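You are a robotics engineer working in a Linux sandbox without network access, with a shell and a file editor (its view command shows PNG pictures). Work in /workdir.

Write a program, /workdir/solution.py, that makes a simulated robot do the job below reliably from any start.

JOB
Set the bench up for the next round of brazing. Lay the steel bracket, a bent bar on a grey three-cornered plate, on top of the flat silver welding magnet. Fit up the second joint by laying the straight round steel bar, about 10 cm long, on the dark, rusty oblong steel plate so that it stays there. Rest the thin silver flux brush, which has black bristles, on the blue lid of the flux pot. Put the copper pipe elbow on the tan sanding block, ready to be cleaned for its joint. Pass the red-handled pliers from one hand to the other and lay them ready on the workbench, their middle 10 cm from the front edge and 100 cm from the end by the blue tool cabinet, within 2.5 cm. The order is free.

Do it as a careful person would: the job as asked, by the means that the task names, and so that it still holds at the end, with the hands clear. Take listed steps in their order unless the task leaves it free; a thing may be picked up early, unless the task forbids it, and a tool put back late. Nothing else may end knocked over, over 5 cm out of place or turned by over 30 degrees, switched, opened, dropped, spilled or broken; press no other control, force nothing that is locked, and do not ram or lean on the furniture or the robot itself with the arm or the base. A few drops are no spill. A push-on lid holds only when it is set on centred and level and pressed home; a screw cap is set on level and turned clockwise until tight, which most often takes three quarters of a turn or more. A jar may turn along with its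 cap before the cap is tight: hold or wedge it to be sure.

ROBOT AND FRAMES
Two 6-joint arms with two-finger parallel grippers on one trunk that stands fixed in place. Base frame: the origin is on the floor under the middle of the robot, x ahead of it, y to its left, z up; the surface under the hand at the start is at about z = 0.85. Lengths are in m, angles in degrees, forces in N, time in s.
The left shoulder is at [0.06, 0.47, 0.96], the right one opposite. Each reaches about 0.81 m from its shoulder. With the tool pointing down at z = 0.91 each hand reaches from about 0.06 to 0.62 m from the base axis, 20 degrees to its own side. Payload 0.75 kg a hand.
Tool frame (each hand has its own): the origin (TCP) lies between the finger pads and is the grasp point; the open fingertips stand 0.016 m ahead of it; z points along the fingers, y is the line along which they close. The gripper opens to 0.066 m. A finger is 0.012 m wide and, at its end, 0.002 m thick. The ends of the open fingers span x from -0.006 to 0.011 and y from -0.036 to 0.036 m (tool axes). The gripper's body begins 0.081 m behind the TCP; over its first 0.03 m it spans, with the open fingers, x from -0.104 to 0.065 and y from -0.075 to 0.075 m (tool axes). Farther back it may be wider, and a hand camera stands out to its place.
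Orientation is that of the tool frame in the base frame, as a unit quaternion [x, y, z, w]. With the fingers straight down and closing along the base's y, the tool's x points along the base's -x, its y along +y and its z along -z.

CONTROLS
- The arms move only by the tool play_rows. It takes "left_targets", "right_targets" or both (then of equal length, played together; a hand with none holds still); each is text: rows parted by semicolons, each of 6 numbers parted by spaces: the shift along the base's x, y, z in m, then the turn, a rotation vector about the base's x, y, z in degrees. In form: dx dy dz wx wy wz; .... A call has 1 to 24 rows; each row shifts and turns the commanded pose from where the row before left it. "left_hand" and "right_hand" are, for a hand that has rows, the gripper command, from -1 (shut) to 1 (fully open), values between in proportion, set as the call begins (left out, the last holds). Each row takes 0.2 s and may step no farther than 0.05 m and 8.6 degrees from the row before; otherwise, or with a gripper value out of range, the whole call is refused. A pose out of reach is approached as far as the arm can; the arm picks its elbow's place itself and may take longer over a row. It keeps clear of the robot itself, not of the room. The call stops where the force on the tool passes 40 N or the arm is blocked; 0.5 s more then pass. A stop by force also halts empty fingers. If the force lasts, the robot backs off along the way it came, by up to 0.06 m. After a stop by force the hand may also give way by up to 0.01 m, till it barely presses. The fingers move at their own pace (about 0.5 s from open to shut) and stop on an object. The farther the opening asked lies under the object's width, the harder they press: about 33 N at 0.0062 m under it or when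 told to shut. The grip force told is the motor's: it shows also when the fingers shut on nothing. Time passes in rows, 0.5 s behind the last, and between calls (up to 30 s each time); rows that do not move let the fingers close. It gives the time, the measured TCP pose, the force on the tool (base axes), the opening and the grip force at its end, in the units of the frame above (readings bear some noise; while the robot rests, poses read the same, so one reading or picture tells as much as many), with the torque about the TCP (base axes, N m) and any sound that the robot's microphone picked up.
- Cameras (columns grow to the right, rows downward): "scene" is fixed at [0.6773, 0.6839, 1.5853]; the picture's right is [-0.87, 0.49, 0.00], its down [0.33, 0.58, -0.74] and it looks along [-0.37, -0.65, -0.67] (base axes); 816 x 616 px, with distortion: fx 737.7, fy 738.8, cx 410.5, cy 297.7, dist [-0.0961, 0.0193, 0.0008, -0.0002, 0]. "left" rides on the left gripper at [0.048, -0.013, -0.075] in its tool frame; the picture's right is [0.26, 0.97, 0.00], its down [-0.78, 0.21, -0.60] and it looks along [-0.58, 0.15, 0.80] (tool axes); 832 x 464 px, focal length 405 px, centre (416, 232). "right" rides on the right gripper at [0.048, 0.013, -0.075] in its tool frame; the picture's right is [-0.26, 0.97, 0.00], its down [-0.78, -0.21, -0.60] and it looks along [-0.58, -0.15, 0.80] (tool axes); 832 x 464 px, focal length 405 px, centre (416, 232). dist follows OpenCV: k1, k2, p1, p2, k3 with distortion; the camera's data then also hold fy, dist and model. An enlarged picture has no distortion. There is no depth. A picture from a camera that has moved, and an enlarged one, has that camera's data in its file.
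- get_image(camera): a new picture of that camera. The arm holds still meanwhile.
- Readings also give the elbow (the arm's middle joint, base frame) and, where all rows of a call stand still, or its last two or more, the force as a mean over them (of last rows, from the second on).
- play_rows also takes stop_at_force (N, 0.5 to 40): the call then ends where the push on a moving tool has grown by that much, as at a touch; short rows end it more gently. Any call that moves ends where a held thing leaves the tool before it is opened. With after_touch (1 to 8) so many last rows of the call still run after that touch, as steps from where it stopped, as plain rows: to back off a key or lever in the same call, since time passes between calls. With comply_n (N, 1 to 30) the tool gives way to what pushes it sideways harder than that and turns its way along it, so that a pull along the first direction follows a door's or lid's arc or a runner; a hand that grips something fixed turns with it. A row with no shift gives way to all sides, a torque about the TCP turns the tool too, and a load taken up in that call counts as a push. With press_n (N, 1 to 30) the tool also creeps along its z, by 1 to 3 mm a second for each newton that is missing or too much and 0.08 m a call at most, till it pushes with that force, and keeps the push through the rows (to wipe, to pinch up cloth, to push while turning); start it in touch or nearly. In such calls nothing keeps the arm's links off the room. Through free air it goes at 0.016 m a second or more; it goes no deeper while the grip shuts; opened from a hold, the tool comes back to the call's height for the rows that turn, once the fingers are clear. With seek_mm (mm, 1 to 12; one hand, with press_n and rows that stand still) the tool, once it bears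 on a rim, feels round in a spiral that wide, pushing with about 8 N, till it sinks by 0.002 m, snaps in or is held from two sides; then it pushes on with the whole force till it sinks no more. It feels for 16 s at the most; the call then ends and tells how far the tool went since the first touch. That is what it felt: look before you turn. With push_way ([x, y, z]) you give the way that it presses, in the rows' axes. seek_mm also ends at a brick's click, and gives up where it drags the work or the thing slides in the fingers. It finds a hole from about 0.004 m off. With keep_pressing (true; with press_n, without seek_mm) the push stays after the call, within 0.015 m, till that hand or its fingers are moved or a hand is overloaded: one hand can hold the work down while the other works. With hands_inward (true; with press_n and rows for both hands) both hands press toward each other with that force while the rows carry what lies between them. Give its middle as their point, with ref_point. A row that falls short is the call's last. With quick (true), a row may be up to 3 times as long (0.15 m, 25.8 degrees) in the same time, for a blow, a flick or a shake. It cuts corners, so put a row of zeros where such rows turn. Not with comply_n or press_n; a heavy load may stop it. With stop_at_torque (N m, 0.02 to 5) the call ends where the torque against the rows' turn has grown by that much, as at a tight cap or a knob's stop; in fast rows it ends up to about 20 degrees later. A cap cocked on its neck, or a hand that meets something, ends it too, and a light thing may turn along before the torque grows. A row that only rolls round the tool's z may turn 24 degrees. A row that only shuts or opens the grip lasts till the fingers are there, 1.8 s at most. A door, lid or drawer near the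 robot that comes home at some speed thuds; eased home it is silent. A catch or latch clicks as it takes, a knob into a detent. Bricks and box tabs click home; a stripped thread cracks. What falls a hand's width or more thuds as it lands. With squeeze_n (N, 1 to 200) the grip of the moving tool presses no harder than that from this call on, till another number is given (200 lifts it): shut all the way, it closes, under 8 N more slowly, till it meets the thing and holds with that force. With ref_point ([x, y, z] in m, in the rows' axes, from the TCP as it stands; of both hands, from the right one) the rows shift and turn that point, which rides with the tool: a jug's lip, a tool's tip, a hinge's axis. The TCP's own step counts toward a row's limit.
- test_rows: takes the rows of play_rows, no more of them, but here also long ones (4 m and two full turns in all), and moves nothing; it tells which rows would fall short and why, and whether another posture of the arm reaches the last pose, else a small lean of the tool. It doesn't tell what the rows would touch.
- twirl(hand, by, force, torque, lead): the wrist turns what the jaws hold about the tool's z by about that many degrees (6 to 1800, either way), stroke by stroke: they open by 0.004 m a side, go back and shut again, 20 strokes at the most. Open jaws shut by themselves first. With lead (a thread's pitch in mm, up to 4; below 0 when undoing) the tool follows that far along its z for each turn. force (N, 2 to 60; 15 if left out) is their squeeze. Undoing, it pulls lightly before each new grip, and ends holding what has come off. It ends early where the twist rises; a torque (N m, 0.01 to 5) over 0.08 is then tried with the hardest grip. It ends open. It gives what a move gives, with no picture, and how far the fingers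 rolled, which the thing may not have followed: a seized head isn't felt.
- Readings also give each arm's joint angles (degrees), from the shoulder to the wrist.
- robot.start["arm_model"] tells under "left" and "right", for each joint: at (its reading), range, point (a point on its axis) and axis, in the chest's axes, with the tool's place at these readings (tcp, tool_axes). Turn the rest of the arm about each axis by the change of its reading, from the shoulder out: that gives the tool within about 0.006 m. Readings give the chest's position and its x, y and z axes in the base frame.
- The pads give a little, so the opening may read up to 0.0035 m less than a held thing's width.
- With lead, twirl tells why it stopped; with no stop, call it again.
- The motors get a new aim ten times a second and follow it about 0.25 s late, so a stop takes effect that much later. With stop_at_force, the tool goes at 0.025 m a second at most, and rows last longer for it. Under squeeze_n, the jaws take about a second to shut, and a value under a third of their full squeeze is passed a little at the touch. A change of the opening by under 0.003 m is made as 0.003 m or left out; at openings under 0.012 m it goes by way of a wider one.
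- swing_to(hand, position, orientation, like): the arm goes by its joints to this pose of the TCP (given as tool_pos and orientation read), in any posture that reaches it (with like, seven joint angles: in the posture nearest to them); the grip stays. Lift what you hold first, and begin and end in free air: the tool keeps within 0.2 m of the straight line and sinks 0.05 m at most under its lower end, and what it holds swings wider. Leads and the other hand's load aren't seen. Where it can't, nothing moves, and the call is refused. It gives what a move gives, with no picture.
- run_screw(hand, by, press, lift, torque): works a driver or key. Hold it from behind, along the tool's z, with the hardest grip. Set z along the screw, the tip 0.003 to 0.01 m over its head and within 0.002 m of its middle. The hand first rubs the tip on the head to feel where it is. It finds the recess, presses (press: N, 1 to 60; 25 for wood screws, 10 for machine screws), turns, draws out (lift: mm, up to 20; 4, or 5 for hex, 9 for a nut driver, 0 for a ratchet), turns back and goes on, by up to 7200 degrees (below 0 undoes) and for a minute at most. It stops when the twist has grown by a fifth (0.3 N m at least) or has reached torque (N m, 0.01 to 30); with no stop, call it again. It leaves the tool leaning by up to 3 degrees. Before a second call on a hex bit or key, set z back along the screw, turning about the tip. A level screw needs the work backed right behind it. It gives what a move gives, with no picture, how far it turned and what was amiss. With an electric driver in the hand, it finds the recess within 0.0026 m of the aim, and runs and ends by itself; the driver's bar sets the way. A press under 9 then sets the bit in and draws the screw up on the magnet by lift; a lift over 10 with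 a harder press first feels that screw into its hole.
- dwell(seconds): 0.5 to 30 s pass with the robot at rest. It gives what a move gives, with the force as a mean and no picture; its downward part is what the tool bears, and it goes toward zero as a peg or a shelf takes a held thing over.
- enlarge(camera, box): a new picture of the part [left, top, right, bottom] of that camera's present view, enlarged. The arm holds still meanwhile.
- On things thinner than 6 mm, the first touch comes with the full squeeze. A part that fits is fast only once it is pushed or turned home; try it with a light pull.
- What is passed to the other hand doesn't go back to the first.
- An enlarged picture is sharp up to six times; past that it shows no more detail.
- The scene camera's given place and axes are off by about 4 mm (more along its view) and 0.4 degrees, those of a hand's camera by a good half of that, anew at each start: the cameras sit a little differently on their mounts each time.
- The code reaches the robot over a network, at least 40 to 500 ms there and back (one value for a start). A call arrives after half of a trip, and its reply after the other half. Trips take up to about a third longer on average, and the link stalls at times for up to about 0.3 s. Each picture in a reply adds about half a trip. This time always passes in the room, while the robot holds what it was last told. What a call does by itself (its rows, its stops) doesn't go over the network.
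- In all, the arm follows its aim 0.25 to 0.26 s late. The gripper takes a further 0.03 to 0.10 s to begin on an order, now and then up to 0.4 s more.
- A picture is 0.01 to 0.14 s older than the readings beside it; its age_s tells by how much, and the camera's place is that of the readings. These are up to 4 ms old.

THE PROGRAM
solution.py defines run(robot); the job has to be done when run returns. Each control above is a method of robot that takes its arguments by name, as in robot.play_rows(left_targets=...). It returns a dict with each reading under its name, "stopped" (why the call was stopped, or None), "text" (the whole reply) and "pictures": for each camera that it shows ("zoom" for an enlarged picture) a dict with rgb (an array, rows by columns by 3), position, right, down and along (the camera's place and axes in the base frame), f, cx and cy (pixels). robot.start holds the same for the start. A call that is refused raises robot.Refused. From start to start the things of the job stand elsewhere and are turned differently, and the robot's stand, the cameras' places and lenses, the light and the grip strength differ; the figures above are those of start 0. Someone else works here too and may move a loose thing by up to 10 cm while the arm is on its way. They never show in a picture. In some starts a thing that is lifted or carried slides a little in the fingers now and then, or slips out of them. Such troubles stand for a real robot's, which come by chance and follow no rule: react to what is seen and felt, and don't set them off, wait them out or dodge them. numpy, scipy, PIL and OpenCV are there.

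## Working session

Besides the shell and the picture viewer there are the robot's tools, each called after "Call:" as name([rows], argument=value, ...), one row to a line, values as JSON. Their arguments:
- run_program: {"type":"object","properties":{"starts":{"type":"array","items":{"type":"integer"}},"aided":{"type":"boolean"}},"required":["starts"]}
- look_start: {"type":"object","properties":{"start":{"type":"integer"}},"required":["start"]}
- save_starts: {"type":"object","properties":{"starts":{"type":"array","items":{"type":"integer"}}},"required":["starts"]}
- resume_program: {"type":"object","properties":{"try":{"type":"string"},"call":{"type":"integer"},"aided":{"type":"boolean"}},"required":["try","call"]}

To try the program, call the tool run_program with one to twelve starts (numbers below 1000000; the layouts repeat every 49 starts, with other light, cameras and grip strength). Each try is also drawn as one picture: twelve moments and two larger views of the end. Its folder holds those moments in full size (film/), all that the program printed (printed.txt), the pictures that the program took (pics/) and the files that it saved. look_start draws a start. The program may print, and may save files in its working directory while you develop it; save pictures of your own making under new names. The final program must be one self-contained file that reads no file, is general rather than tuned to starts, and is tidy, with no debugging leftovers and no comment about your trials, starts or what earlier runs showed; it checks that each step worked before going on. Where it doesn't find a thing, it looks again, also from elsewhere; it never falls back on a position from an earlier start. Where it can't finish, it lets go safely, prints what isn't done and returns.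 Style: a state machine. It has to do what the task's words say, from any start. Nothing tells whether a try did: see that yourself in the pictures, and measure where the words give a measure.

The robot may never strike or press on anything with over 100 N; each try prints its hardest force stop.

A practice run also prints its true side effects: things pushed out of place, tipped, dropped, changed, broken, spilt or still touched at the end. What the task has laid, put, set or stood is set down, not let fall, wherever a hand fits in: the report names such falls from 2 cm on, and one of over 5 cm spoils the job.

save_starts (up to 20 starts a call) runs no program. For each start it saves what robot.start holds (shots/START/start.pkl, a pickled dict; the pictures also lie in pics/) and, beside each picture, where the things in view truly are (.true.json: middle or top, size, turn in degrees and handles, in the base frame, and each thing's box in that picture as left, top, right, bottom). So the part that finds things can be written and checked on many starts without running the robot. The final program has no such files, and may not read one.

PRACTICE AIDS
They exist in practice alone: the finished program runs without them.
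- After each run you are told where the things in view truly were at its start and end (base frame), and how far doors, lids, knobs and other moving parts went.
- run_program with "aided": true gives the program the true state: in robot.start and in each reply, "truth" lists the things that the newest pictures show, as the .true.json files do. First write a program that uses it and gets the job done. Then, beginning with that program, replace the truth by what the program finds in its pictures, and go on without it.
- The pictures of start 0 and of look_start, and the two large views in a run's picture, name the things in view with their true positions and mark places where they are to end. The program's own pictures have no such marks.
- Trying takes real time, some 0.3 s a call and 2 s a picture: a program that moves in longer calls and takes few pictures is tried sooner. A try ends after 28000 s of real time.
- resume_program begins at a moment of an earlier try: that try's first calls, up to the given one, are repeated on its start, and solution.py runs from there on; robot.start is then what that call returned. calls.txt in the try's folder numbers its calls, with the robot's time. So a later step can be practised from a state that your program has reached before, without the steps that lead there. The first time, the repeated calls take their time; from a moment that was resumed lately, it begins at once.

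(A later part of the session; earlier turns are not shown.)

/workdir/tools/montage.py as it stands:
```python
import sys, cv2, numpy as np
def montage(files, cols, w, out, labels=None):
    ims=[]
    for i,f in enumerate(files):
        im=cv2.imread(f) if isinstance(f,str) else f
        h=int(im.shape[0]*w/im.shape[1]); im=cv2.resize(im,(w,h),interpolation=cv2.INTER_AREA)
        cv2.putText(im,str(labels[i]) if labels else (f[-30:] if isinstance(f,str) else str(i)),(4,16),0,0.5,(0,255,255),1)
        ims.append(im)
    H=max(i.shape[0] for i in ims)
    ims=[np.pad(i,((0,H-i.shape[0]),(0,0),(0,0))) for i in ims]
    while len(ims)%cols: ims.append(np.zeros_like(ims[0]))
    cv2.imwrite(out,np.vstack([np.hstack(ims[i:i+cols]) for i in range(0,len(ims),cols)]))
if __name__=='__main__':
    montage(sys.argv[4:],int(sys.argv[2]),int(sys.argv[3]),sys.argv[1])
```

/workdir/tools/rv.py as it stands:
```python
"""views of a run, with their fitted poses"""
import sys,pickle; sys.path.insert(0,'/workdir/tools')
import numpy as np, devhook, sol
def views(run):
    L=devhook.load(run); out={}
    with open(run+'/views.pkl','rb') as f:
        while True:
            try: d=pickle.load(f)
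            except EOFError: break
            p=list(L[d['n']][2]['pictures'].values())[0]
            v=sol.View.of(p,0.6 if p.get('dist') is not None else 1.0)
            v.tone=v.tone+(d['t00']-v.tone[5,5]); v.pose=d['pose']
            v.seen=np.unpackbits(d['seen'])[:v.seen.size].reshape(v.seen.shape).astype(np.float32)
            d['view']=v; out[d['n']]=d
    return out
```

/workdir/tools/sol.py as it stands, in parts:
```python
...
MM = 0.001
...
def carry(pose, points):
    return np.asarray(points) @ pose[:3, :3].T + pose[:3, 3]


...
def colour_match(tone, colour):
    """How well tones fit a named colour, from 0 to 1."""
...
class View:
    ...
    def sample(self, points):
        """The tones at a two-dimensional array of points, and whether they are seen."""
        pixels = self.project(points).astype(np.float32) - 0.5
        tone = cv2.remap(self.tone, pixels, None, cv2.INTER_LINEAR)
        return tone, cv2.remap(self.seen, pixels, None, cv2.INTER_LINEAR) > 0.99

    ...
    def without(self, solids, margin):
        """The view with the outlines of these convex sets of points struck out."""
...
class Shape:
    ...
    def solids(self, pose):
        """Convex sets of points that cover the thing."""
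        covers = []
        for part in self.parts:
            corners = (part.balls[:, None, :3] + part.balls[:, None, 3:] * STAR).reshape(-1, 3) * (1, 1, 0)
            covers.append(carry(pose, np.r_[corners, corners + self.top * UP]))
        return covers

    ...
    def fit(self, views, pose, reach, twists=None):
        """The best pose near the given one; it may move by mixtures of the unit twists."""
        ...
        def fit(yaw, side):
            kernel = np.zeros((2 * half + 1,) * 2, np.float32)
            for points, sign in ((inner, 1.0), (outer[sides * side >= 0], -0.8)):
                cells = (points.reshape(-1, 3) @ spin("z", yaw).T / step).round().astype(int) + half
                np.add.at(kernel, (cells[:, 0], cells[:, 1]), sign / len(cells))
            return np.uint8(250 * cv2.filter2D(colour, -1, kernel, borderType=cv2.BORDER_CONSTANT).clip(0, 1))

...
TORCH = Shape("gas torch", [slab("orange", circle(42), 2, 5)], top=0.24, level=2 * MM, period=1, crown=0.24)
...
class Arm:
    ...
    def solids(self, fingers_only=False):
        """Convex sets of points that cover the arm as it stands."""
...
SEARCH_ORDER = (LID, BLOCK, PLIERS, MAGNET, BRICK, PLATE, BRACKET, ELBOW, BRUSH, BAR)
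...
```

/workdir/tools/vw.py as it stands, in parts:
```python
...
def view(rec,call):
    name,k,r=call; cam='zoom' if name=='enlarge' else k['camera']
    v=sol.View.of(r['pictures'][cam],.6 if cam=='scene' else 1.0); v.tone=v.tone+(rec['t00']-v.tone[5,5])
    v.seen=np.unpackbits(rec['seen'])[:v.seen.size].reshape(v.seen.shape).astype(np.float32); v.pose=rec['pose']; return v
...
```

```bash
cd /workdir; python3 tools/montage.py /tmp/m.png 2 700 runs/034_start101/fit/379_* runs/034_start101/fit/382_* runs/034_start101/fit/385_* runs/034_start101/fit/122_*; sed -n '/^375|/,/^388|/p' runs/034_start101/log.txt | cut -c1-140; grep "^18[0-9]\|^19[0-9]\|^20[0-9]" runs/034_start101/log.txt | cut -c1-120
```

```text
375|  reg doubt 0.4 h 284 area 488 share 0.91 sd 3.3 3.7 3.1
375|  learn r True moved 0.2 0.2 -0.1 / -0.0 -0.1 -0.0  left 0.6 1.8 -3.0
375| == choose t=1509 cpu=598
375| plan round bar 18.8 l g2 t-12 l10 o18 > None (355.1 90.5 3.0 y34)
375| plan flux brush 8.1 l g2 t-34 l0 o26 > None (390.7 -95.5 49.0 y94)
375| == approach t=1509 cpu=625
379|  reg doubt 0.7 h 203 None
379|   again flux brush c0.13 s1.00 d0.0
379|   search flux brush c0.60 s0.31 m0.09 (238.2 552.4 0.0 y-174)
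379|   again flux brush c0.13 s1.00 d0.0
379|  follow flux brush moved 317.5 (238.2 552.4 0.0 y-174)
379| == choose t=1548 cpu=628
379| plan round bar 9.9 l g0 t0 l0 o26 > None (355.1 90.5 3.0 y34)
379| plan flux brush 10.6 l g0 t-34 l0 o26 > None (391.3 -99.4 49.0 y-76)
379| == approach t=1548 cpu=662
382|  reg doubt 0.6 h 184 None
382|   again round bar c0.68 s0.50 d0.8
382|   search round bar c0.52 s1.00 m0.22 (287.9 596.7 0.0 y10)
382|   again round bar c0.68 s0.50 d0.8
382|  follow round bar moved 8.5 (267.1 544.9 0.0 y-4)
382| == pick t=1583 cpu=664
385|  reg doubt 0.5 h 128 None
385|   again round bar c0.76 s0.29 d4.5
385|  follow round bar moved 0.0 (267.1 544.9 0.0 y-4)
387| !! MISHAP the left arm stopped: stopped in row 1 (left hand): the force on the tool passed its limit at 43 N (the readings are from aft
387| == recover t=1594 cpu=665
389| == survey t=1599 cpu=665
391|   again round bar c0.00 s0.00 d0.0
391|   again flux brush c0.00 s0.00 d0.0
399|   search bracket c0.72 s0.26 m0.11 (439.7 -277.8 0.0 y133)
399| == choose t=1602 cpu=672
399| plan round bar 8.8 l g1 t0 l0 o26 > None (355.1 90.5 3.0 y34)
399| plan flux brush 8.4 l g0 t-34 l0 o26 > None (391.3 -99.4 49.0 y-76)
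399| == approach t=1602 cpu=679
403|  reg doubt 0.7 h 203 None
403|   again flux brush c0.20 s0.62 d0.0
403|   again flux brush c0.20 s0.62 d0.0
403| !! MISHAP the flux brush is not where it was
403| == recover t=1627 cpu=681
404| == survey t=1633 cpu=681
406|   again round bar c0.00 s0.00 d0.0
414|   search bracket c0.72 s0.26 m0.11 (439.7 -277.9 0.0 y133)
414| == choose t=1637 cpu=692
414| plan round bar 0.3 l g0 t0 l0 o26 > None (355.1 90.5 3.0 y34)
414| == approach t=1637 cpu=692
417|  reg doubt 0.6 h 184 None
417|   again round bar c0.31 s1.00 d0.0
417|   again round bar c0.31 s1.00 d0.0
417| !! MISHAP the round bar is not where it was
417| == recover t=1659 cpu=695
418| == survey t=1665 cpu=695
428|   search bracket c0.72 s0.26 m0.11 (439.7 -277.9 0.0 y133)
428| == choose t=1668 cpu=706
428| == search t=1668 cpu=706
430|  reg doubt 0.4 h 287 area 292 share 0.96 sd 5.2 6.4 3.6
430|  learn l True moved 0.0 0.0 -0.0 / 0.0 0.0 -0.0  left 3.7 1.6 5.5
430|   search flux brush c0.40 s1.00 m0.10 (811.4 427.5 0.0 y-76)
430|   search round bar c0.55 s0.50 m0.12 (735.0 289.8 0.0 y96)
434|  reg doubt 0.3 h 282 area 438 share 0.92 sd 2.0 3.0 2.3
434|  learn r True moved -0.1 -0.2 0.0 / -0.0 0.0 0.0  left 0.1 -0.7 -1.3
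434|   search bracket c0.68 s0.20 m0.08 (467.9 -257.8 0.0 y135)
434|   search round bar c0.41 s0.79 m0.09 (500.4 -298.4 0.0 y61)
437|  reg doubt 0.5 h 291 area 500 share 0.97 sd 2.8 4.0 2.6
437|  learn l True moved 0.2 0.1 0.1 / -0.0 -0.0 0.0  left 2.3 -0.5 4.5
440|  reg doubt 0.4 h 285 area 381 share 0.90 sd 1.9 2.6 1.6
440|  learn r True moved -0.2 0.0 0.1 / -0.0 0.0 -0.0  left 0.0 0.7 -1.3
440|   search flux brush c0.70 s0.31 m0.13 (418.4 -65.9 0.0 y138)
440|   search round bar c0.58 s0.50 m0.14 (502.1 -309.0 0.0 y42)
443|  reg doubt 0.5 h 290 area 386 share 0.98 sd 5.1 5.1 2.4
443|  learn l True moved -0.0 -0.0 -0.1 / 0.0 0.0 -0.1  left 1.6 1.5 4.6
443|   search round bar c0.41 s0.71 m0.08 (811.4 457.4 0.0 y101)
446|  reg doubt 0.4 h 286 area 554 share 0.92 sd 2.4 3.1 1.8
446|  learn r True moved -0.2 -0.1 -0.3 / -0.0 -0.1 0.0  left -0.8 -0.4 -2.4
446|   search flux brush c0.43 s0.44 m0.06 (507.6 -287.0 0.0 y57)
446|   search round bar c0.50 s0.29 m0.06 (517.4 -291.9 0.0 y38)
450|  reg doubt 0.4 h 289 area 422 share 0.97 sd 2.4 4.3 2.6
450|  learn l True moved 0.0 0.2 -0.1 / -0.0 0.1 0.0  left 2.6 1.5 5.5
450|   search flux brush c0.69 s0.31 m0.12 (656.6 -59.5 0.0 y-29)
450|   search round bar c0.74 s0.29 m0.13 (636.6 -48.4 0.0 y151)
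455|  reg doubt 0.3 h 284 area 294 share 0.88 sd 2.2 3.8 2.8
455|  learn r True moved -0.2 -0.0 0.0 / -0.0 0.0 0.0  left 0.1 -0.4 -1.2
455|   search flux brush c0.68 s0.31 m0.12 (419.2 -121.1 0.0 y138)
455|   search round bar c0.67 s0.50 m0.19 (439.4 -139.0 0.0 y138)
460|  reg doubt 0.4 h 290 area 489 share 0.96 sd 2.0 2.5 1.5
460|  learn l True moved -0.1 0.1 0.0 / -0.1 0.0 0.1  left 1.6 -1.1 4.7
460|   search bracket c0.55 s0.22 m0.05 (477.7 -301.5 0.0 y38)
460|   search flux brush c0.63 s0.25 m0.08 (413.7 -140.6 0.0 y137)
460|   search round bar c0.64 s0.21 m0.07 (476.8 -198.0 0.0 y138)
465|  reg doubt 0.4 h 283 area 492 share 0.92 sd 2.4 2.7 1.9
465|  learn r True moved -0.2 0.0 -0.1 / 0.0 0.1 0.0  left -0.0 0.2 -1.7
465|   search flux brush c0.63 s0.38 m0.12 (419.6 -113.9 0.0 y139)
465|   search round bar c0.72 s0.29 m0.12 (321.5 -48.3 0.0 y167)
470|  reg doubt 0.5 h 289 area 516 share 0.97 sd 2.8 3.7 2.3
470|  learn l True moved -0.0 0.1 -0.3 / -0.0 0.1 0.0  left 1.8 1.2 4.2
470|   search flux brush c0.58 s0.31 m0.09 (802.7 474.2 0.0 y107)
470|   search round bar c0.61 s0.29 m0.09 (808.5 450.5 0.0 y111)
475|  reg doubt 0.4 h 282 area 383 share 0.85 sd 1.9 2.3 1.4
475|  learn r True moved -0.3 -0.1 -0.1 / -0.0 -0.0 0.0  left -0.5 -0.6 -1.8
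475|   search bracket c0.49 s0.31 m0.06 (477.8 -295.4 0.0 y37)
475|   search flux brush c0.68 s0.31 m0.12 (415.2 -126.7 0.0 y138)
475|   search round bar c0.69 s0.41 m0.16 (472.0 -178.6 0.0 y137)
479|  reg doubt 0.4 h 291 area 61 share 0.88 sd 8.1 8.0 7.8
479|  learn l True moved -0.2 0.1 -0.1 / 0.0 0.1 -0.0  left 1.4 -0.3 4.1
482|  reg doubt 0.3 h 285 area 575 share 0.91 sd 2.2 3.5 3.1
482|  learn r True moved -0.0 -0.1 -0.0 / -0.1 -0.0 -0.0  left 0.0 0.2 -2.2
482|   search flux brush c0.70 s0.19 m0.07 (487.0 -187.4 0.0 y9)
482|   search round bar c0.85 s0.09 m0.05 (461.0 -210.6 0.0 y166)
485|  reg doubt 0.6 h 288 area 300 share 0.97 sd 3.9 5.2 4.0
485|  learn l True moved 0.0 0.2 -0.1 / 0.0 0.0 0.0  left 2.1 -0.0 3.5
485|   search round bar c0.43 s0.29 m0.04 (415.2 539.2 0.0 y-4)
488|  reg doubt 0.4 h 282 area 562 share 0.91 sd 1.9 2.6 1.9
488|  learn r True moved -0.1 -0.2 0.1 / -0.0 -0.0 -0.0  left 0.1 0.2 -1.5
488|   search bracket c0.72 s0.20 m0.08 (466.5 -244.9 0.0 y135)
488|   search flux brush c0.59 s0.31 m0.09 (558.2 -7.0 0.0 y151)
488|   search round bar c0.75 s0.29 m0.13 (436.8 -49.2 0.0 y138)
491|  reg doubt 0.4 h 289 None
491|   search flux brush c0.63 s0.50 m0.16 (314.3 553.5 0.0 y4)
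491|   search round bar c0.59 s0.50 m0.14 (291.8 558.2 0.0 y13)
494|  reg doubt 0.3 h 284 area 634 share 0.92 sd 2.1 2.6 1.9
494|  learn r True moved -0.0 0.0 -0.2 / -0.1 -0.1 -0.0  left -0.3 0.5 -2.8
494|   search flux brush c0.58 s0.19 m0.05 (505.6 -256.7 0.0 y70)
494| == choose t=1891 cpu=771
494| plan round bar 1.9 r g0 t24 l0 o26 > None (355.1 90.5 3.0 y54)
494| == approach t=1891 cpu=774
498|  reg doubt 0.5 h 179 area 236 share 0.87 sd 1.5 2.2 1.6
498|  learn r True moved 0.3 -0.2 0.1 / 0.1 0.0 0.0  left -0.1 -0.1 -1.7
498|   again round bar c0.03 s0.71 d0.0
498|   search round bar c0.71 s0.29 m0.12 (438.2 -206.0 0.0 y9)
498|   again round bar c0.03 s0.71 d0.0
498| !! MISHAP the round bar is not where it was
498| == recover t=1906 cpu=774
499| == survey t=1910 cpu=774
501|   again flux brush c0.00 s0.00 d0.0
509|   search bracket c0.72 s0.26 m0.11 (439.7 -277.9 0.0 y133)
509| == choose t=1914 cpu=783
509| plan flux brush 2.7 l g0 t-34 l0 o26 > None (390.4 -95.6 49.0 y104)
509| == approach t=1914 cpu=785
512|  reg doubt 0.6 h 203 None
512|   again flux brush c0.35 s1.00 d0.0
512|   again flux brush c0.35 s1.00 d0.0
512| !! MISHAP the flux brush is not where it was
512| == recover t=1935 cpu=788
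513| == survey t=1941 cpu=788
523|   search bracket c0.72 s0.26 m0.11 (439.7 -277.8 0.0 y133)
523|   search round bar c0.69 s0.38 m0.15 (478.9 -304.8 0.0 y53)
523| == choose t=1944 cpu=799
523| plan round bar None
523| == search t=1944 cpu=824
525|  reg doubt 0.4 h 288 area 495 share 0.98 sd 3.1 5.1 3.5
525|  learn l True moved 0.2 0.1 0.1 / 0.0 0.0 -0.0  left 3.1 1.5 5.9
525|   search steel plate c0.77 s0.37 m0.17 (354.6 90.0 0.0 y74)
525|   again steel plate c0.77 s0.34 d0.6
525|   search flux brush c0.65 s0.44 m0.15 (240.8 546.6 0.0 y-175)
525|   search round bar c0.68 s0.50 m0.19 (263.4 544.7 0.0 y2)
525|   again round bar c0.00 s0.00 d0.0
528|  reg doubt 0.3 h 283 area 390 share 0.90 sd 1.9 3.1 2.2
528|  learn r True moved 0.1 -0.1 -0.1 / 0.0 0.0 0.0  left 0.4 -0.6 -1.5
528|   search steel plate c0.70 s0.34 m0.14 (483.2 -276.4 0.0 y58)
528|   again steel plate c0.00 s0.00 d0.0
528|   search bracket c0.65 s0.18 m0.07 (476.0 -253.3 0.0 y137)
528|   search round bar c0.47 s0.59 m0.10 (510.7 -293.2 0.0 y63)
528|   again round bar c0.05 s0.09 d0.0
531|  reg doubt 0.4 h 289 area 536 share 0.95 sd 2.8 3.8 3.1
531|  learn l True moved 0.1 0.1 0.1 / -0.0 -0.0 0.0  left 2.3 -0.1 5.0
531|   search steel plate c0.74 s0.83 m0.37 (355.0 90.6 0.0 y74)
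531|   again steel plate c0.74 s0.83 d0.3
531|   search bracket c0.72 s0.11 m0.05 (479.9 -318.8 0.0 y37)
531|   search flux brush c0.63 s0.06 m0.02 (498.6 -356.6 0.0 y-117)
531|   search round bar c0.63 s0.09 m0.03 (505.8 -331.8 0.0 y55)
531|   again round bar c0.00 s0.00 d0.0
534|  reg doubt 0.3 h 285 area 334 share 0.88 sd 2.5 3.2 2.4
534|  learn r True moved 0.1 0.1 0.1 / 0.0 0.1 -0.0  left 0.9 0.4 -0.7
534|   search flux brush c0.71 s0.25 m0.10 (335.5 24.5 0.0 y139)
534|   search round bar c0.70 s0.50 m0.20 (395.0 -28.0 0.0 y138)
534|   again round bar c0.05 s0.09 d0.0
537|  reg doubt 0.5 h 290 area 399 share 0.95 sd 4.9 4.6 3.4
537|  learn l True moved 0.1 -0.1 0.0 / 0.0 0.0 -0.0  left 2.5 1.4 5.5
537|   search round bar c0.44 s1.00 m0.14 (417.0 548.3 0.0 y170)
537|   again round bar c0.00 s0.00 d0.0
540|  reg doubt 0.4 h 284 area 486 share 0.92 sd 2.5 3.2 2.2
540|  learn r True moved 0.1 -0.0 -0.2 / -0.0 0.0 -0.0  left 0.3 0.3 -2.3
540|   search flux brush c0.74 s0.25 m0.11 (434.5 -82.8 0.0 y138)
540|   search round bar c0.76 s0.21 m0.09 (453.9 -100.3 0.0 y138)
540|   again round bar c0.04 s0.09 d0.0
543|  reg doubt 0.4 h 289 area 544 share 0.95 sd 2.2 3.9 2.5
543|  learn l True moved 0.2 0.0 0.2 / -0.0 0.0 0.0  left 2.9 0.4 6.1
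543|   search round bar c0.45 s0.21 m0.03 (222.2 324.4 0.0 y59)
543|   again round bar c0.00 s0.00 d0.0
546|  reg doubt 0.3 h 287 area 351 share 0.90 sd 2.2 3.5 2.4
546|  learn r True moved 0.1 -0.0 -0.0 / 0.0 0.1 0.0  left 1.0 -0.3 -0.7
546|   search flux brush c0.64 s0.31 m0.10 (436.6 -118.5 0.0 y137)
546|   search round bar c0.61 s0.29 m0.09 (455.8 -136.3 0.0 y137)
546|   again round bar c0.00 s0.00 d0.0
549|  reg doubt 0.3 h 290 area 419 share 0.93 sd 2.5 2.9 2.5
549|  learn l True moved 0.0 0.0 0.2 / -0.1 -0.0 0.0  left 2.2 -0.8 5.7
549|   search bracket c0.59 s0.22 m0.06 (484.9 -295.8 0.0 y35)
549|   search flux brush c0.61 s0.12 m0.04 (430.8 -140.3 0.0 y137)
549|   search round bar c0.50 s1.00 m0.20 (511.9 -318.2 0.0 y60)
549|   again round bar c0.00 s0.00 d0.0
552|  reg doubt 0.3 h 284 area 482 share 0.93 sd 2.2 2.7 2.4
552|  learn r True moved -0.1 -0.0 0.1 / 0.1 0.1 0.0  left 0.4 -0.3 -1.2
552|   search flux brush c0.69 s0.31 m0.12 (434.9 -109.8 0.0 y137)
552|   search round bar c0.67 s0.50 m0.19 (455.3 -128.6 0.0 y138)
552|   again round bar c0.00 s0.00 d0.0
555|  reg doubt 0.5 h 292 area 510 share 0.94 sd 3.1 3.8 2.8
555|  learn l True moved 0.1 -0.1 -0.1 / -0.0 0.1 0.0  left 2.3 -0.0 4.9
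555|   search flux brush c0.54 s0.44 m0.11 (395.8 564.4 0.0 y161)
555|   search round bar c0.50 s0.71 m0.14 (419.1 554.1 0.0 y165)
555|   again round bar c0.00 s0.00 d0.0
558|  reg doubt 0.4 h 288 area 353 share 0.93 sd 2.9 3.2 2.5
558|  learn r True moved 0.0 0.0 -0.0 / 0.0 0.0 0.0  left 0.5 -0.1 -1.3
558|   search bracket c0.54 s0.25 m0.06 (482.3 -295.2 0.0 y38)
558|   search flux brush c0.64 s0.31 m0.11 (432.7 -125.4 0.0 y137)
558|   search round bar c0.64 s0.41 m0.14 (488.8 -177.2 0.0 y137)
558|   again round bar c0.00 s0.00 d0.0
561|  reg doubt 0.4 h 289 area 153 share 0.92 sd 6.9 7.6 5.4
561|  learn l True moved -0.0 0.2 -0.0 / 0.0 0.0 -0.0  left 2.9 2.6 4.3
561|   search flux brush c0.67 s0.56 m0.21 (241.2 550.1 0.0 y-171)
561|   search round bar c0.67 s0.71 m0.26 (263.6 550.4 0.0 y4)
561|   again round bar c0.00 s0.00 d0.0
564|  reg doubt 0.3 h 282 area 534 share 0.93 sd 2.2 3.6 3.3
564|  learn r True moved 0.1 0.1 -0.1 / -0.0 -0.0 0.0  left 0.2 0.9 -2.4
564|   search flux brush c0.59 s0.31 m0.09 (530.1 -280.8 0.0 y43)
567|  reg doubt 0.5 h 289 area 427 share 0.95 sd 3.4 4.5 3.6
567|  learn l True moved 0.2 0.2 -0.1 / 0.0 -0.0 0.0  left 2.3 -0.1 4.1
570|  reg doubt 0.4 h 282 area 473 share 0.92 sd 2.4 3.2 2.6
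570|  learn r True moved 0.3 0.1 -0.1 / -0.0 -0.0 -0.0  left 0.8 0.9 -1.3
570|   search bracket c0.64 s0.22 m0.07 (475.0 -240.5 0.0 y136)
570|   search flux brush c0.70 s0.19 m0.08 (555.0 -7.5 0.0 y150)
573|  reg doubt 0.4 h 290 area 119 share 0.96 sd 7.0 7.8 5.3
573|  learn l True moved -0.0 0.1 -0.1 / 0.1 0.0 -0.0  left 1.8 0.8 4.9
576|  reg doubt 0.3 h 282 area 487 share 0.92 sd 3.1 3.7 3.1
576|  learn r True moved 0.2 0.1 -0.2 / -0.0 -0.1 -0.0  left 0.4 1.6 -3.3
576| == choose t=2173 cpu=891
576| plan round bar 3.7 l g0 t-12 l0 o26 > None (355.1 90.7 3.0 y33)
576| == approach t=2173 cpu=895
580|  reg doubt 0.4 h 199 None
580|   again round bar c0.59 s0.79 d7.6
580|   search round bar c0.42 s1.00 m0.12 (284.8 579.0 0.0 y24)
580|   again round bar c0.59 s0.79 d7.6
580| !! MISHAP the round bar is not where it was
580| == recover t=2189 cpu=897
581| == survey t=2194 cpu=897
583|   again flux brush c0.00 s0.00 d0.0
591|   search bracket c0.72 s0.26 m0.11 (439.7 -277.9 0.0 y133)
591|   search round bar c0.69 s0.38 m0.15 (478.9 -304.8 0.0 y53)
591| == choose t=2198 cpu=905
591| plan round bar None
591| plan flux brush 2.7 l g0 t-34 l0 o26 > None (391.3 -99.4 49.0 y-76)
591| == approach t=2198 cpu=931
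594|  reg doubt 0.6 h 202 None
594|   again flux brush c0.18 s1.00 d0.0
594|   again flux brush c0.18 s1.00 d0.0
594| !! MISHAP the flux brush is not where it was
594| == recover t=2242 cpu=934
595| == survey t=2248 cpu=934
597|   again round bar c0.47 s0.59 d0.0
598|   again round bar c0.69 s0.38 d3.8
606| == choose t=2252 cpu=944
606| plan round bar None
606| == search t=2252 cpu=969
608|  reg doubt 0.3 h 289 area 293 share 0.96 sd 5.1 6.3 3.6
608|  learn l True moved 0.1 0.0 0.0 / -0.0 0.0 -0.0  left 3.9 1.7 5.6
608|   search steel plate c0.80 s0.29 m0.14 (355.5 90.8 0.0 y73)
608|   again steel plate c0.80 s0.31 d0.8
608|   search flux brush c0.42 s1.00 m0.12 (810.7 426.6 0.0 y-75)
608|   search round bar c0.45 s1.00 m0.15 (815.8 468.4 0.0 y78)
608|   again round bar c0.00 s0.00 d0.0
611|  reg doubt 0.3 h 282 area 442 share 0.93 sd 2.0 3.0 2.4
611|  learn r True moved -0.1 -0.2 0.0 / -0.0 0.0 0.0  left 0.1 -0.8 -1.3
611|   search steel plate c0.70 s0.34 m0.14 (473.4 -282.6 0.0 y57)
611|   again steel plate c0.00 s0.00 d0.0
611|   search bracket c0.68 s0.20 m0.08 (467.9 -257.6 0.0 y135)
611|   search flux brush c0.53 s0.22 m0.05 (489.4 -310.5 0.0 y-125)
611|   search round bar c0.48 s0.50 m0.09 (466.7 -347.1 0.0 y45)
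611|   again round bar c0.06 s0.09 d0.0
614|  reg doubt 0.4 h 290 area 496 share 0.97 sd 2.8 4.0 2.6
614|  learn l True moved 0.1 -0.0 -0.0 / -0.0 0.0 0.0  left 2.1 -1.0 4.5
614|   search steel plate c0.73 s0.31 m0.14 (355.5 91.2 0.0 y73)
614|   again steel plate c0.73 s0.31 d0.7
614|   again round bar c0.00 s0.00 d0.0
617|  reg doubt 0.3 h 283 area 369 share 0.91 sd 2.1 2.7 1.7
617|  learn r True moved -0.1 0.1 0.1 / -0.0 0.0 -0.0  left 0.2 1.2 -1.1
617|   search steel plate c0.63 s0.20 m0.07 (455.1 -284.9 0.0 y144)
617|   again steel plate c0.00 s0.00 d0.0
617|   search bracket c0.41 s0.23 m0.02 (457.8 -287.5 0.0 y-106)
617|   search flux brush c0.70 s0.31 m0.13 (418.7 -67.4 0.0 y138)
617|   search round bar c0.57 s0.50 m0.14 (505.0 -305.7 0.0 y42)
617|   again round bar c0.05 s0.09 d0.0
620|  reg doubt 0.4 h 287 area 380 share 0.98 sd 5.0 5.1 2.5
620|  learn l True moved -0.0 -0.0 -0.1 / 0.0 0.0 -0.0  left 1.2 1.1 4.6
620|   again steel plate c0.00 s0.00 d0.0
620|   again round bar c0.00 s0.00 d0.0
623|  reg doubt 0.3 h 283 area 547 share 0.92 sd 2.4 3.1 1.8
623|  learn r True moved -0.0 -0.2 -0.4 / -0.0 -0.0 0.0  left -0.4 -0.5 -2.4
623|   search steel plate c0.58 s0.31 m0.09 (453.6 -291.3 0.0 y145)
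623|   again steel plate c0.00 s0.00 d0.0
623|   search flux brush c0.47 s0.44 m0.07 (516.3 -289.4 0.0 y52)
623|   search round bar c0.62 s0.29 m0.09 (511.3 -303.8 0.0 y34)
623|   again round bar c0.55 s0.29 d11.0
627|  reg doubt 0.3 h 290 area 426 share 0.97 sd 2.3 3.9 2.5
627|  learn l True moved 0.0 0.1 0.0 / -0.0 0.1 0.0  left 2.7 1.4 5.7
627|   search steel plate c0.79 s0.74 m0.37 (355.0 90.6 0.0 y74)
627|   again steel plate c0.79 s0.74 d0.3
627|   search round bar c0.50 s0.29 m0.06 (556.6 -55.5 0.0 y71)
627|   again round bar c0.00 s0.00 d0.0
633|  reg doubt 0.3 h 283 area 288 share 0.87 sd 2.1 3.7 2.7
633|  learn r True moved -0.2 0.0 -0.0 / -0.0 0.0 0.0  left -0.1 0.0 -1.8
633|   search flux brush c0.70 s0.25 m0.10 (495.2 -189.6 0.0 y-42)
633|   search round bar c0.65 s0.50 m0.18 (439.3 -139.0 0.0 y140)
633|   again round bar c0.00 s0.00 d0.0
638|  reg doubt 0.3 h 289 area 481 share 0.96 sd 2.0 2.6 1.6
638|  learn l True moved -0.2 0.1 0.1 / -0.1 0.0 0.1  left 1.5 -1.1 4.7
638|   search bracket c0.61 s0.17 m0.05 (476.5 -303.4 0.0 y38)
638|   search flux brush c0.63 s0.25 m0.08 (413.6 -140.8 0.0 y137)
638|   search round bar c0.64 s0.21 m0.07 (473.0 -197.0 0.0 y136)
638|   again round bar c0.00 s0.00 d0.0
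643|  reg doubt 0.3 h 286 area 486 share 0.92 sd 2.4 2.8 2.0
643|  learn r True moved -0.1 0.1 -0.1 / 0.0 0.0 -0.0  left -0.1 0.5 -1.9
643|   search flux brush c0.60 s0.38 m0.11 (418.3 -111.9 0.0 y138)
643|   search round bar c0.71 s0.29 m0.12 (436.4 -128.7 0.0 y139)
643|   again round bar c0.00 s0.00 d0.0
648|  reg doubt 0.4 h 290 area 517 share 0.98 sd 2.9 3.8 2.4
648|  learn l True moved -0.1 0.1 -0.3 / -0.0 0.1 0.0  left 1.6 1.6 4.4
648|   search flux brush c0.53 s0.44 m0.10 (806.5 470.3 0.0 y106)
648|   search round bar c0.50 s0.71 m0.14 (819.0 429.0 0.0 y110)
648|   again round bar c0.00 s0.00 d0.0
654|  reg doubt 0.3 h 283 area 396 share 0.88 sd 2.1 2.5 1.5
654|  learn r True moved -0.1 -0.2 -0.2 / -0.0 0.0 0.0  left -0.3 -0.8 -1.9
654|   search bracket c0.55 s0.25 m0.06 (476.9 -294.9 0.0 y37)
654|   search flux brush c0.67 s0.31 m0.11 (415.4 -127.4 0.0 y138)
654|   search round bar c0.46 s1.00 m0.16 (504.2 -312.9 0.0 y61)
654|   again round bar c0.00 s0.00 d0.0
658|  reg doubt 0.3 h 291 area 60 share 0.87 sd 8.0 8.0 7.8
658|  learn l True moved -0.2 0.1 -0.1 / 0.0 0.0 -0.0  left 1.9 0.1 3.7
658|   search round bar c0.41 s1.00 m0.11 (822.9 464.5 0.0 y77)
658|   again round bar c0.00 s0.00 d0.0
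661|  reg doubt 0.3 h 284 area 547 share 0.88 sd 2.2 3.5 3.1
661|  learn r True moved 0.0 -0.1 0.0 / -0.0 -0.0 0.0  left 0.3 -0.1 -1.6
661|   search flux brush c0.71 s0.19 m0.08 (482.9 -181.4 0.0 y16)
661|   search round bar c0.68 s0.29 m0.11 (461.0 -190.4 0.0 y11)
661|   again round bar c0.06 s0.09 d0.0
664|  reg doubt 0.5 h 288 area 284 share 0.97 sd 4.2 5.4 4.1
664|  learn l True moved 0.0 0.1 -0.1 / 0.0 0.0 -0.0  left 2.1 -0.2 3.5
664|   search flux brush c0.45 s0.19 m0.03 (389.6 542.3 0.0 y175)
664|   search round bar c0.44 s0.29 m0.04 (415.5 541.0 0.0 y173)
664|   again round bar c0.00 s0.00 d0.0
667|  reg doubt 0.4 h 283 area 548 share 0.89 sd 1.9 2.6 1.8
667|  learn r True moved -0.0 -0.1 0.1 / -0.0 -0.0 -0.0  left 0.2 0.2 -1.4
667|   search bracket c0.72 s0.18 m0.08 (466.8 -244.2 0.0 y135)
667|   search flux brush c0.59 s0.31 m0.09 (557.2 -9.6 0.0 y154)
667|   search round bar c0.75 s0.29 m0.13 (436.7 -49.3 0.0 y138)
667|   again round bar c0.08 s0.59 d0.0
670|  reg doubt 0.3 h 288 None
670|   search flux brush c0.60 s0.62 m0.19 (314.9 554.4 0.0 y4)
670|   search round bar c0.59 s0.50 m0.14 (291.5 558.5 0.0 y14)
670|   again round bar c0.00 s0.00 d0.0
673|  reg doubt 0.3 h 285 area 628 share 0.91 sd 2.1 2.6 1.9
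673|  learn r True moved 0.1 0.0 -0.2 / -0.1 -0.1 -0.0  left -0.1 0.6 -2.7
673|   search bracket c0.64 s0.20 m0.07 (479.0 -276.5 0.0 y36)
673|   search flux brush c0.47 s0.19 m0.03 (526.9 -236.6 0.0 y67)
673|   search round bar c0.43 s0.50 m0.06 (487.3 -325.1 0.0 y71)
673|   again round bar c0.06 s0.09 d0.0
673| == choose t=2508 cpu=1042
673| plan round bar 1.9 r g0 t24 l0 o26 > None (354.8 90.7 3.0 y64)
673| == approach t=2508 cpu=1045
677|  reg doubt 0.4 h 180 area 229 share 0.84 sd 1.5 2.2 1.6
677|  learn r True moved 0.5 -0.2 0.1 / 0.0 0.0 -0.0  left 0.1 -0.2 -1.7
677|   again round bar c0.03 s0.71 d0.0
677|   search round bar c0.74 s0.29 m0.13 (366.8 -215.2 0.0 y5)
677|   again round bar c0.03 s0.71 d0.0
677| !! MISHAP the round bar is not where it was
677| == recover t=2524 cpu=1046
678| == survey t=2528 cpu=1046
680|   again flux brush c0.00 s0.00 d0.0
688|   search bracket c0.72 s0.26 m0.11 (439.7 -277.9 0.0 y133)
688| == choose t=2531 cpu=1055
688| plan flux brush 2.7 l g0 t-34 l0 o26 > None (390.4 -95.6 49.0 y104)
688| == approach t=2531 cpu=1057
691|  reg doubt 0.6 h 204 None
691|   again flux brush c0.28 s1.00 d0.0
691|   search flux brush c0.41 s0.62 m0.07 (267.0 575.3 0.0 y-134)
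691|   again flux brush c0.28 s1.00 d0.0
691| !! MISHAP the flux brush is not where it was
691| == recover t=2553 cpu=1060
692| == survey t=2559 cpu=1060
702|   search bracket c0.72 s0.26 m0.11 (439.7 -277.9 0.0 y133)
702| == choose t=2562 cpu=1072
702| == search t=2562 cpu=1072
704|  reg doubt 0.3 h 289 area 491 share 0.97 sd 3.2 5.2 3.4
704|  learn l True moved 0.2 0.1 0.1 / 0.0 -0.0 -0.0  left 3.0 1.5 5.9
704|   search flux brush c0.65 s0.44 m0.15 (239.2 546.2 0.0 y-174)
704|   search round bar c0.66 s0.71 m0.26 (264.7 543.0 0.0 y4)
707|  reg doubt 0.3 h 283 area 392 share 0.91 sd 1.9 3.0 2.2
707|  learn r True moved 0.1 -0.1 0.0 / 0.0 0.0 0.0  left 0.6 -0.4 -1.2
707|   search bracket c0.68 s0.20 m0.08 (468.7 -264.8 0.0 y136)
710|  reg doubt 0.4 h 290 area 529 share 0.94 sd 2.8 3.7 3.1
710|  learn l True moved 0.2 0.1 0.2 / -0.1 -0.1 0.0  left 2.3 -0.4 5.2
710|   search bracket c0.71 s0.12 m0.05 (480.8 -320.3 0.0 y40)
710|   search flux brush c0.50 s0.31 m0.06 (493.0 -363.4 0.0 y-123)
713|  reg doubt 0.3 h 283 area 336 share 0.88 sd 2.5 3.3 2.5
713|  learn r True moved 0.1 0.0 0.1 / 0.0 0.0 -0.0  left 0.9 0.1 -0.7
713|   search flux brush c0.56 s0.41 m0.11 (415.9 -42.3 0.0 y-38)
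716|  reg doubt 0.4 h 290 area 393 share 0.95 sd 5.0 4.7 3.5
716|  learn l True moved 0.2 -0.1 -0.0 / -0.0 -0.0 -0.0  left 2.4 1.2 5.3
719|  reg doubt 0.3 h 282 area 500 share 0.94 sd 2.5 3.2 2.1
719|  learn r True moved 0.3 0.0 -0.2 / -0.0 -0.0 -0.0  left 0.6 0.6 -2.2
719|   search flux brush c0.75 s0.25 m0.11 (434.3 -82.6 0.0 y137)
722|  reg doubt 0.3 h 288 area 545 share 0.96 sd 2.2 3.8 2.5
722|  learn l True moved 0.2 -0.0 0.2 / -0.0 0.0 -0.0  left 2.9 0.2 6.1
726|  reg doubt 0.2 h 283 area 347 share 0.90 sd 2.2 3.4 2.4
726|  learn r True moved 0.0 -0.0 0.0 / 0.0 0.1 0.0  left 0.8 -0.0 -0.9
726|   search flux brush c0.62 s0.31 m0.10 (437.8 -120.4 0.0 y138)
729|  reg doubt 0.3 h 292 area 427 share 0.95 sd 2.5 2.9 2.5
729|  learn l True moved -0.1 -0.1 0.3 / -0.1 -0.0 0.0  left 1.9 -1.4 5.6
729|   search bracket c0.61 s0.20 m0.06 (481.3 -299.9 0.0 y37)
729|   search flux brush c0.61 s0.12 m0.04 (430.6 -140.0 0.0 y138)
732|  reg doubt 0.2 h 286 area 494 share 0.94 sd 2.2 2.6 2.3
732|  learn r True moved -0.1 -0.1 0.0 / 0.1 0.0 0.0  left 0.3 -0.5 -1.4
732|   search flux brush c0.68 s0.31 m0.12 (435.3 -110.7 0.0 y138)
735|  reg doubt 0.4 h 291 area 509 share 0.94 sd 3.2 3.8 2.9
735|  learn l True moved 0.2 -0.1 -0.1 / -0.0 0.1 0.0  left 2.6 0.0 5.2
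735|   search flux brush c0.54 s0.44 m0.11 (393.9 563.0 0.0 y163)
738|  reg doubt 0.3 h 287 area 348 share 0.92 sd 2.9 3.1 2.4
738|  learn r True moved 0.0 0.0 0.0 / 0.0 0.0 0.0  left 0.6 0.0 -1.2
738|   search bracket c0.64 s0.20 m0.07 (479.5 -298.8 0.0 y36)
738|   search flux brush c0.64 s0.31 m0.11 (432.0 -124.5 0.0 y137)
741|  reg doubt 0.3 h 290 area 157 share 0.93 sd 7.0 7.6 5.4
741|  learn l True moved 0.0 0.2 -0.0 / 0.0 0.0 -0.0  left 2.8 2.8 4.1
741|   search flux brush c0.64 s0.56 m0.19 (241.7 556.3 0.0 y-172)
744|  reg doubt 0.3 h 285 area 539 share 0.93 sd 2.2 3.6 3.2
744|  learn r True moved 0.2 0.0 -0.1 / -0.0 -0.0 -0.0  left 0.3 0.5 -2.5
744|   search flux brush c0.58 s0.31 m0.09 (529.3 -280.2 0.0 y44)
747|  reg doubt 0.5 h 290 area 430 share 0.95 sd 3.5 4.5 3.6
747|  learn l True moved 0.1 0.2 -0.0 / 0.0 -0.0 0.0  left 2.1 -0.1 4.2
750|  reg doubt 0.3 h 284 area 470 share 0.92 sd 2.4 3.1 2.5
750|  learn r True moved 0.2 -0.0 -0.1 / -0.0 -0.0 -0.0  left 0.4 0.5 -1.6
750|   search bracket c0.67 s0.20 m0.07 (474.5 -241.3 0.0 y136)
750|   search flux brush c0.70 s0.19 m0.08 (555.6 -7.1 0.0 y151)
753|  reg doubt 0.4 h 287 area 113 share 0.97 sd 7.0 7.8 5.4
753|  learn l True moved 0.0 0.1 -0.1 / 0.1 0.0 -0.0  left 1.6 1.4 4.9
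756|  reg doubt 0.3 h 282 area 474 share 0.90 sd 3.3 3.8 3.2
756|  learn r True moved 0.2 0.2 -0.1 / -0.0 -0.0 -0.0  left 0.8 2.1 -2.7
756| == choose t=2759 cpu=1128
756| plan round bar 10.6 l g2 t-12 l0 o18 > None (354.8 90.7 3.0 y34)
756| plan flux brush 14.8 l g1 t-34 l0 o18 > None (391.0 -99.5 49.0 y-86)
756| == approach t=2759 cpu=1187
760|  reg doubt 0.4 h 199 None
760|   again round bar c0.63 s0.79 d5.9
760|   search round bar c0.57 s0.59 m0.16 (288.7 615.0 0.0 y8)
760|   again round bar c0.63 s0.79 d5.9
760|  follow round bar moved 79.8 (288.7 615.0 0.0 y8)
760| == choose t=2799 cpu=1190
760| plan round bar 0.4 l g0 t12 l0 o26 > None (354.8 90.7 3.0 y34)
760| == approach t=2799 cpu=1190
763|  reg doubt 0.4 h 182 None
763|   again round bar c0.35 s1.00 d0.0
763|   search round bar c0.47 s1.00 m0.17 (287.5 595.4 0.0 y7)
763|   again round bar c0.35 s1.00 d0.0
763| !! MISHAP the round bar is not where it was
763| == recover t=2806 cpu=1192
764| == survey t=2811 cpu=1192
766|   again flux brush c0.00 s0.00 d0.0
774|   search bracket c0.72 s0.26 m0.11 (439.7 -278.1 0.0 y133)
774|   search round bar c0.69 s0.38 m0.15 (479.0 -304.8 0.0 y53)
774| == choose t=2815 cpu=1201
774| plan round bar None
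774| plan flux brush 3.2 l g1 t-34 l0 o26 > None (391.0 -99.5 49.0 y-86)
774| == approach t=2815 cpu=1226
777|  reg doubt 0.6 h 202 None
777|   again flux brush c0.17 s1.00 d0.0
777|   again flux brush c0.17 s1.00 d0.0
777| !! MISHAP the flux brush is not where it was
777| == recover t=2860 cpu=1229
778| == survey t=2865 cpu=1229
780|   again round bar c0.47 s0.59 d0.0
781|   again round bar c0.69 s0.38 d3.8
789| == choose t=2869 cpu=1240
789| plan round bar None
789| == finish t=2869 cpu=1263
180|  reg doubt 1.2 h 116 area 73 share 0.90 sd 3.8 3.7 4.1
180|  learn l True moved -3.1 1.8 -2.1 / -0.2 0.3 -0.3  left -0.3 0.5 -0.5
181|  reg doubt 0.6 h 146 area 81 share 0.87 sd 3.1 3.4 1.3
181|  learn r True moved 0.5 0.3 0.0 / -0.0 -0.1 -0.0  left -0.2 0.7 -1.6
182|  inhand pliers c0.72 s0.90 -2.7 0.0 -0.1 / 0.0 -1.0 0.0
185|  grip l 0 -> 54.1 32.6
190| == deliver t=1040 cpu=382
193|  reg doubt 0.9 h 101 area 102 share 0.88 sd 3.5 3.4 3.4
193|  learn l True moved -0.5 0.4 -0.3 / -0.1 0.1 0.0  left -0.6 1.0 0.4
194| == set_down t=1044 cpu=383
200|  touch l off 1.7 -1.2 7.3 / -0.4 -0.3 -0.1 F [-2.9, 14.7, 7.0] calls 6
203| == inspect t=1060 cpu=383
208|  reg doubt 0.6 h 109 area 119 share 0.85 sd 1.9 2.4 2.6
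208|  learn l True moved -0.2 -0.3 0.3 / -0.1 0.0 -0.0  left -0.0 0.1 0.6
```

View /tmp/m.png

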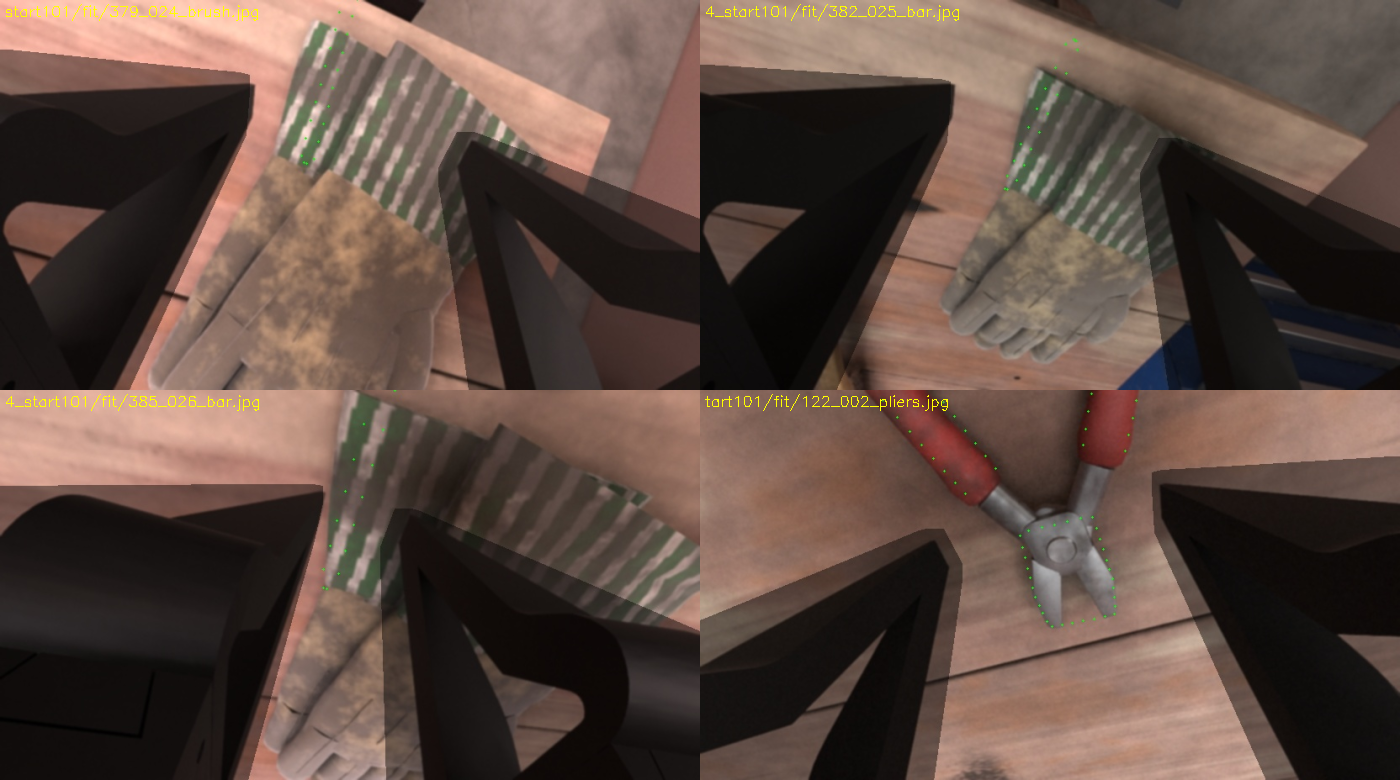

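```bash
cd /workdir; cat > /tmp/t_wood.py <<'E'
import sys,glob; sys.path.insert(0,'/workdir/tools')
from rv import *
from sol import *
def share(shape,view,pose):
    sides=shape.balls[:,:3]*(1,1,0)+np.array([[(0,-10*MM,0)],[(0,10*MM,0)]])
    tone,seen=view.sample(carry(pose,sides))
    return (colour_match(tone,'wood')*seen).sum()/max(seen.sum(),1),seen.mean()
S={s.name:s for s in SEARCH_ORDER+(TORCH,)}
res=[]
for run in sys.argv[1:]:
    V=views(run); low={}
    for n,d in V.items():
        for name in('round bar','flux brush'):
            pose=d['things'].get(name)
            if pose is None or pose[2,3]>.851: continue
            v=d['view'].without([x for k,p in d['things'].items() if k!=name for x in S[k].solids(p)],1)
            s=S[name].fit([v],pose,4*MM)
            if s.clearness>.5 and s.share>.3:
                w,k=share(S[name],v,s.pose); res.append(w)
                if w<.75: print(run[-12:],n,d['state'],name,'c%.2f s%.2f wood %.2f seen %.2f'%(s.clearness,s.share,w,k),(pose[:2,3]*1000).round())
print(len(res),np.percentile(res,[0,1,5,25,50]).round(2))
E
(timeout 500 python3 /tmp/t_wood.py runs/029_* > /tmp/w1.txt &  timeout 500 python3 /tmp/t_wood.py runs/030_* runs/034_start101 > /tmp/w2.txt; wait); tail -25 /tmp/w1.txt; tail -32 /tmp/w2.txt
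```

```text
/029_start86 96 deliver round bar c0.79 s0.41 wood 0.48 seen 0.53 [327.  99.]
/029_start91 25 approach flux brush c0.75 s0.56 wood 0.57 seen 0.87 [299. 107.]
/029_start91 28 pick flux brush c0.66 s0.31 wood 0.52 seen 0.38 [299. 107.]
/029_start93 42 deliver flux brush c0.65 s0.94 wood 0.56 seen 0.74 [ 308. -133.]
163 [0.48 0.54 0.9  0.99 1.  ]bash: 21113 Killed                     timeout 500 python3 /tmp/t_wood.py runs/030_* runs/034_start101 > /tmp/w2.txt
```

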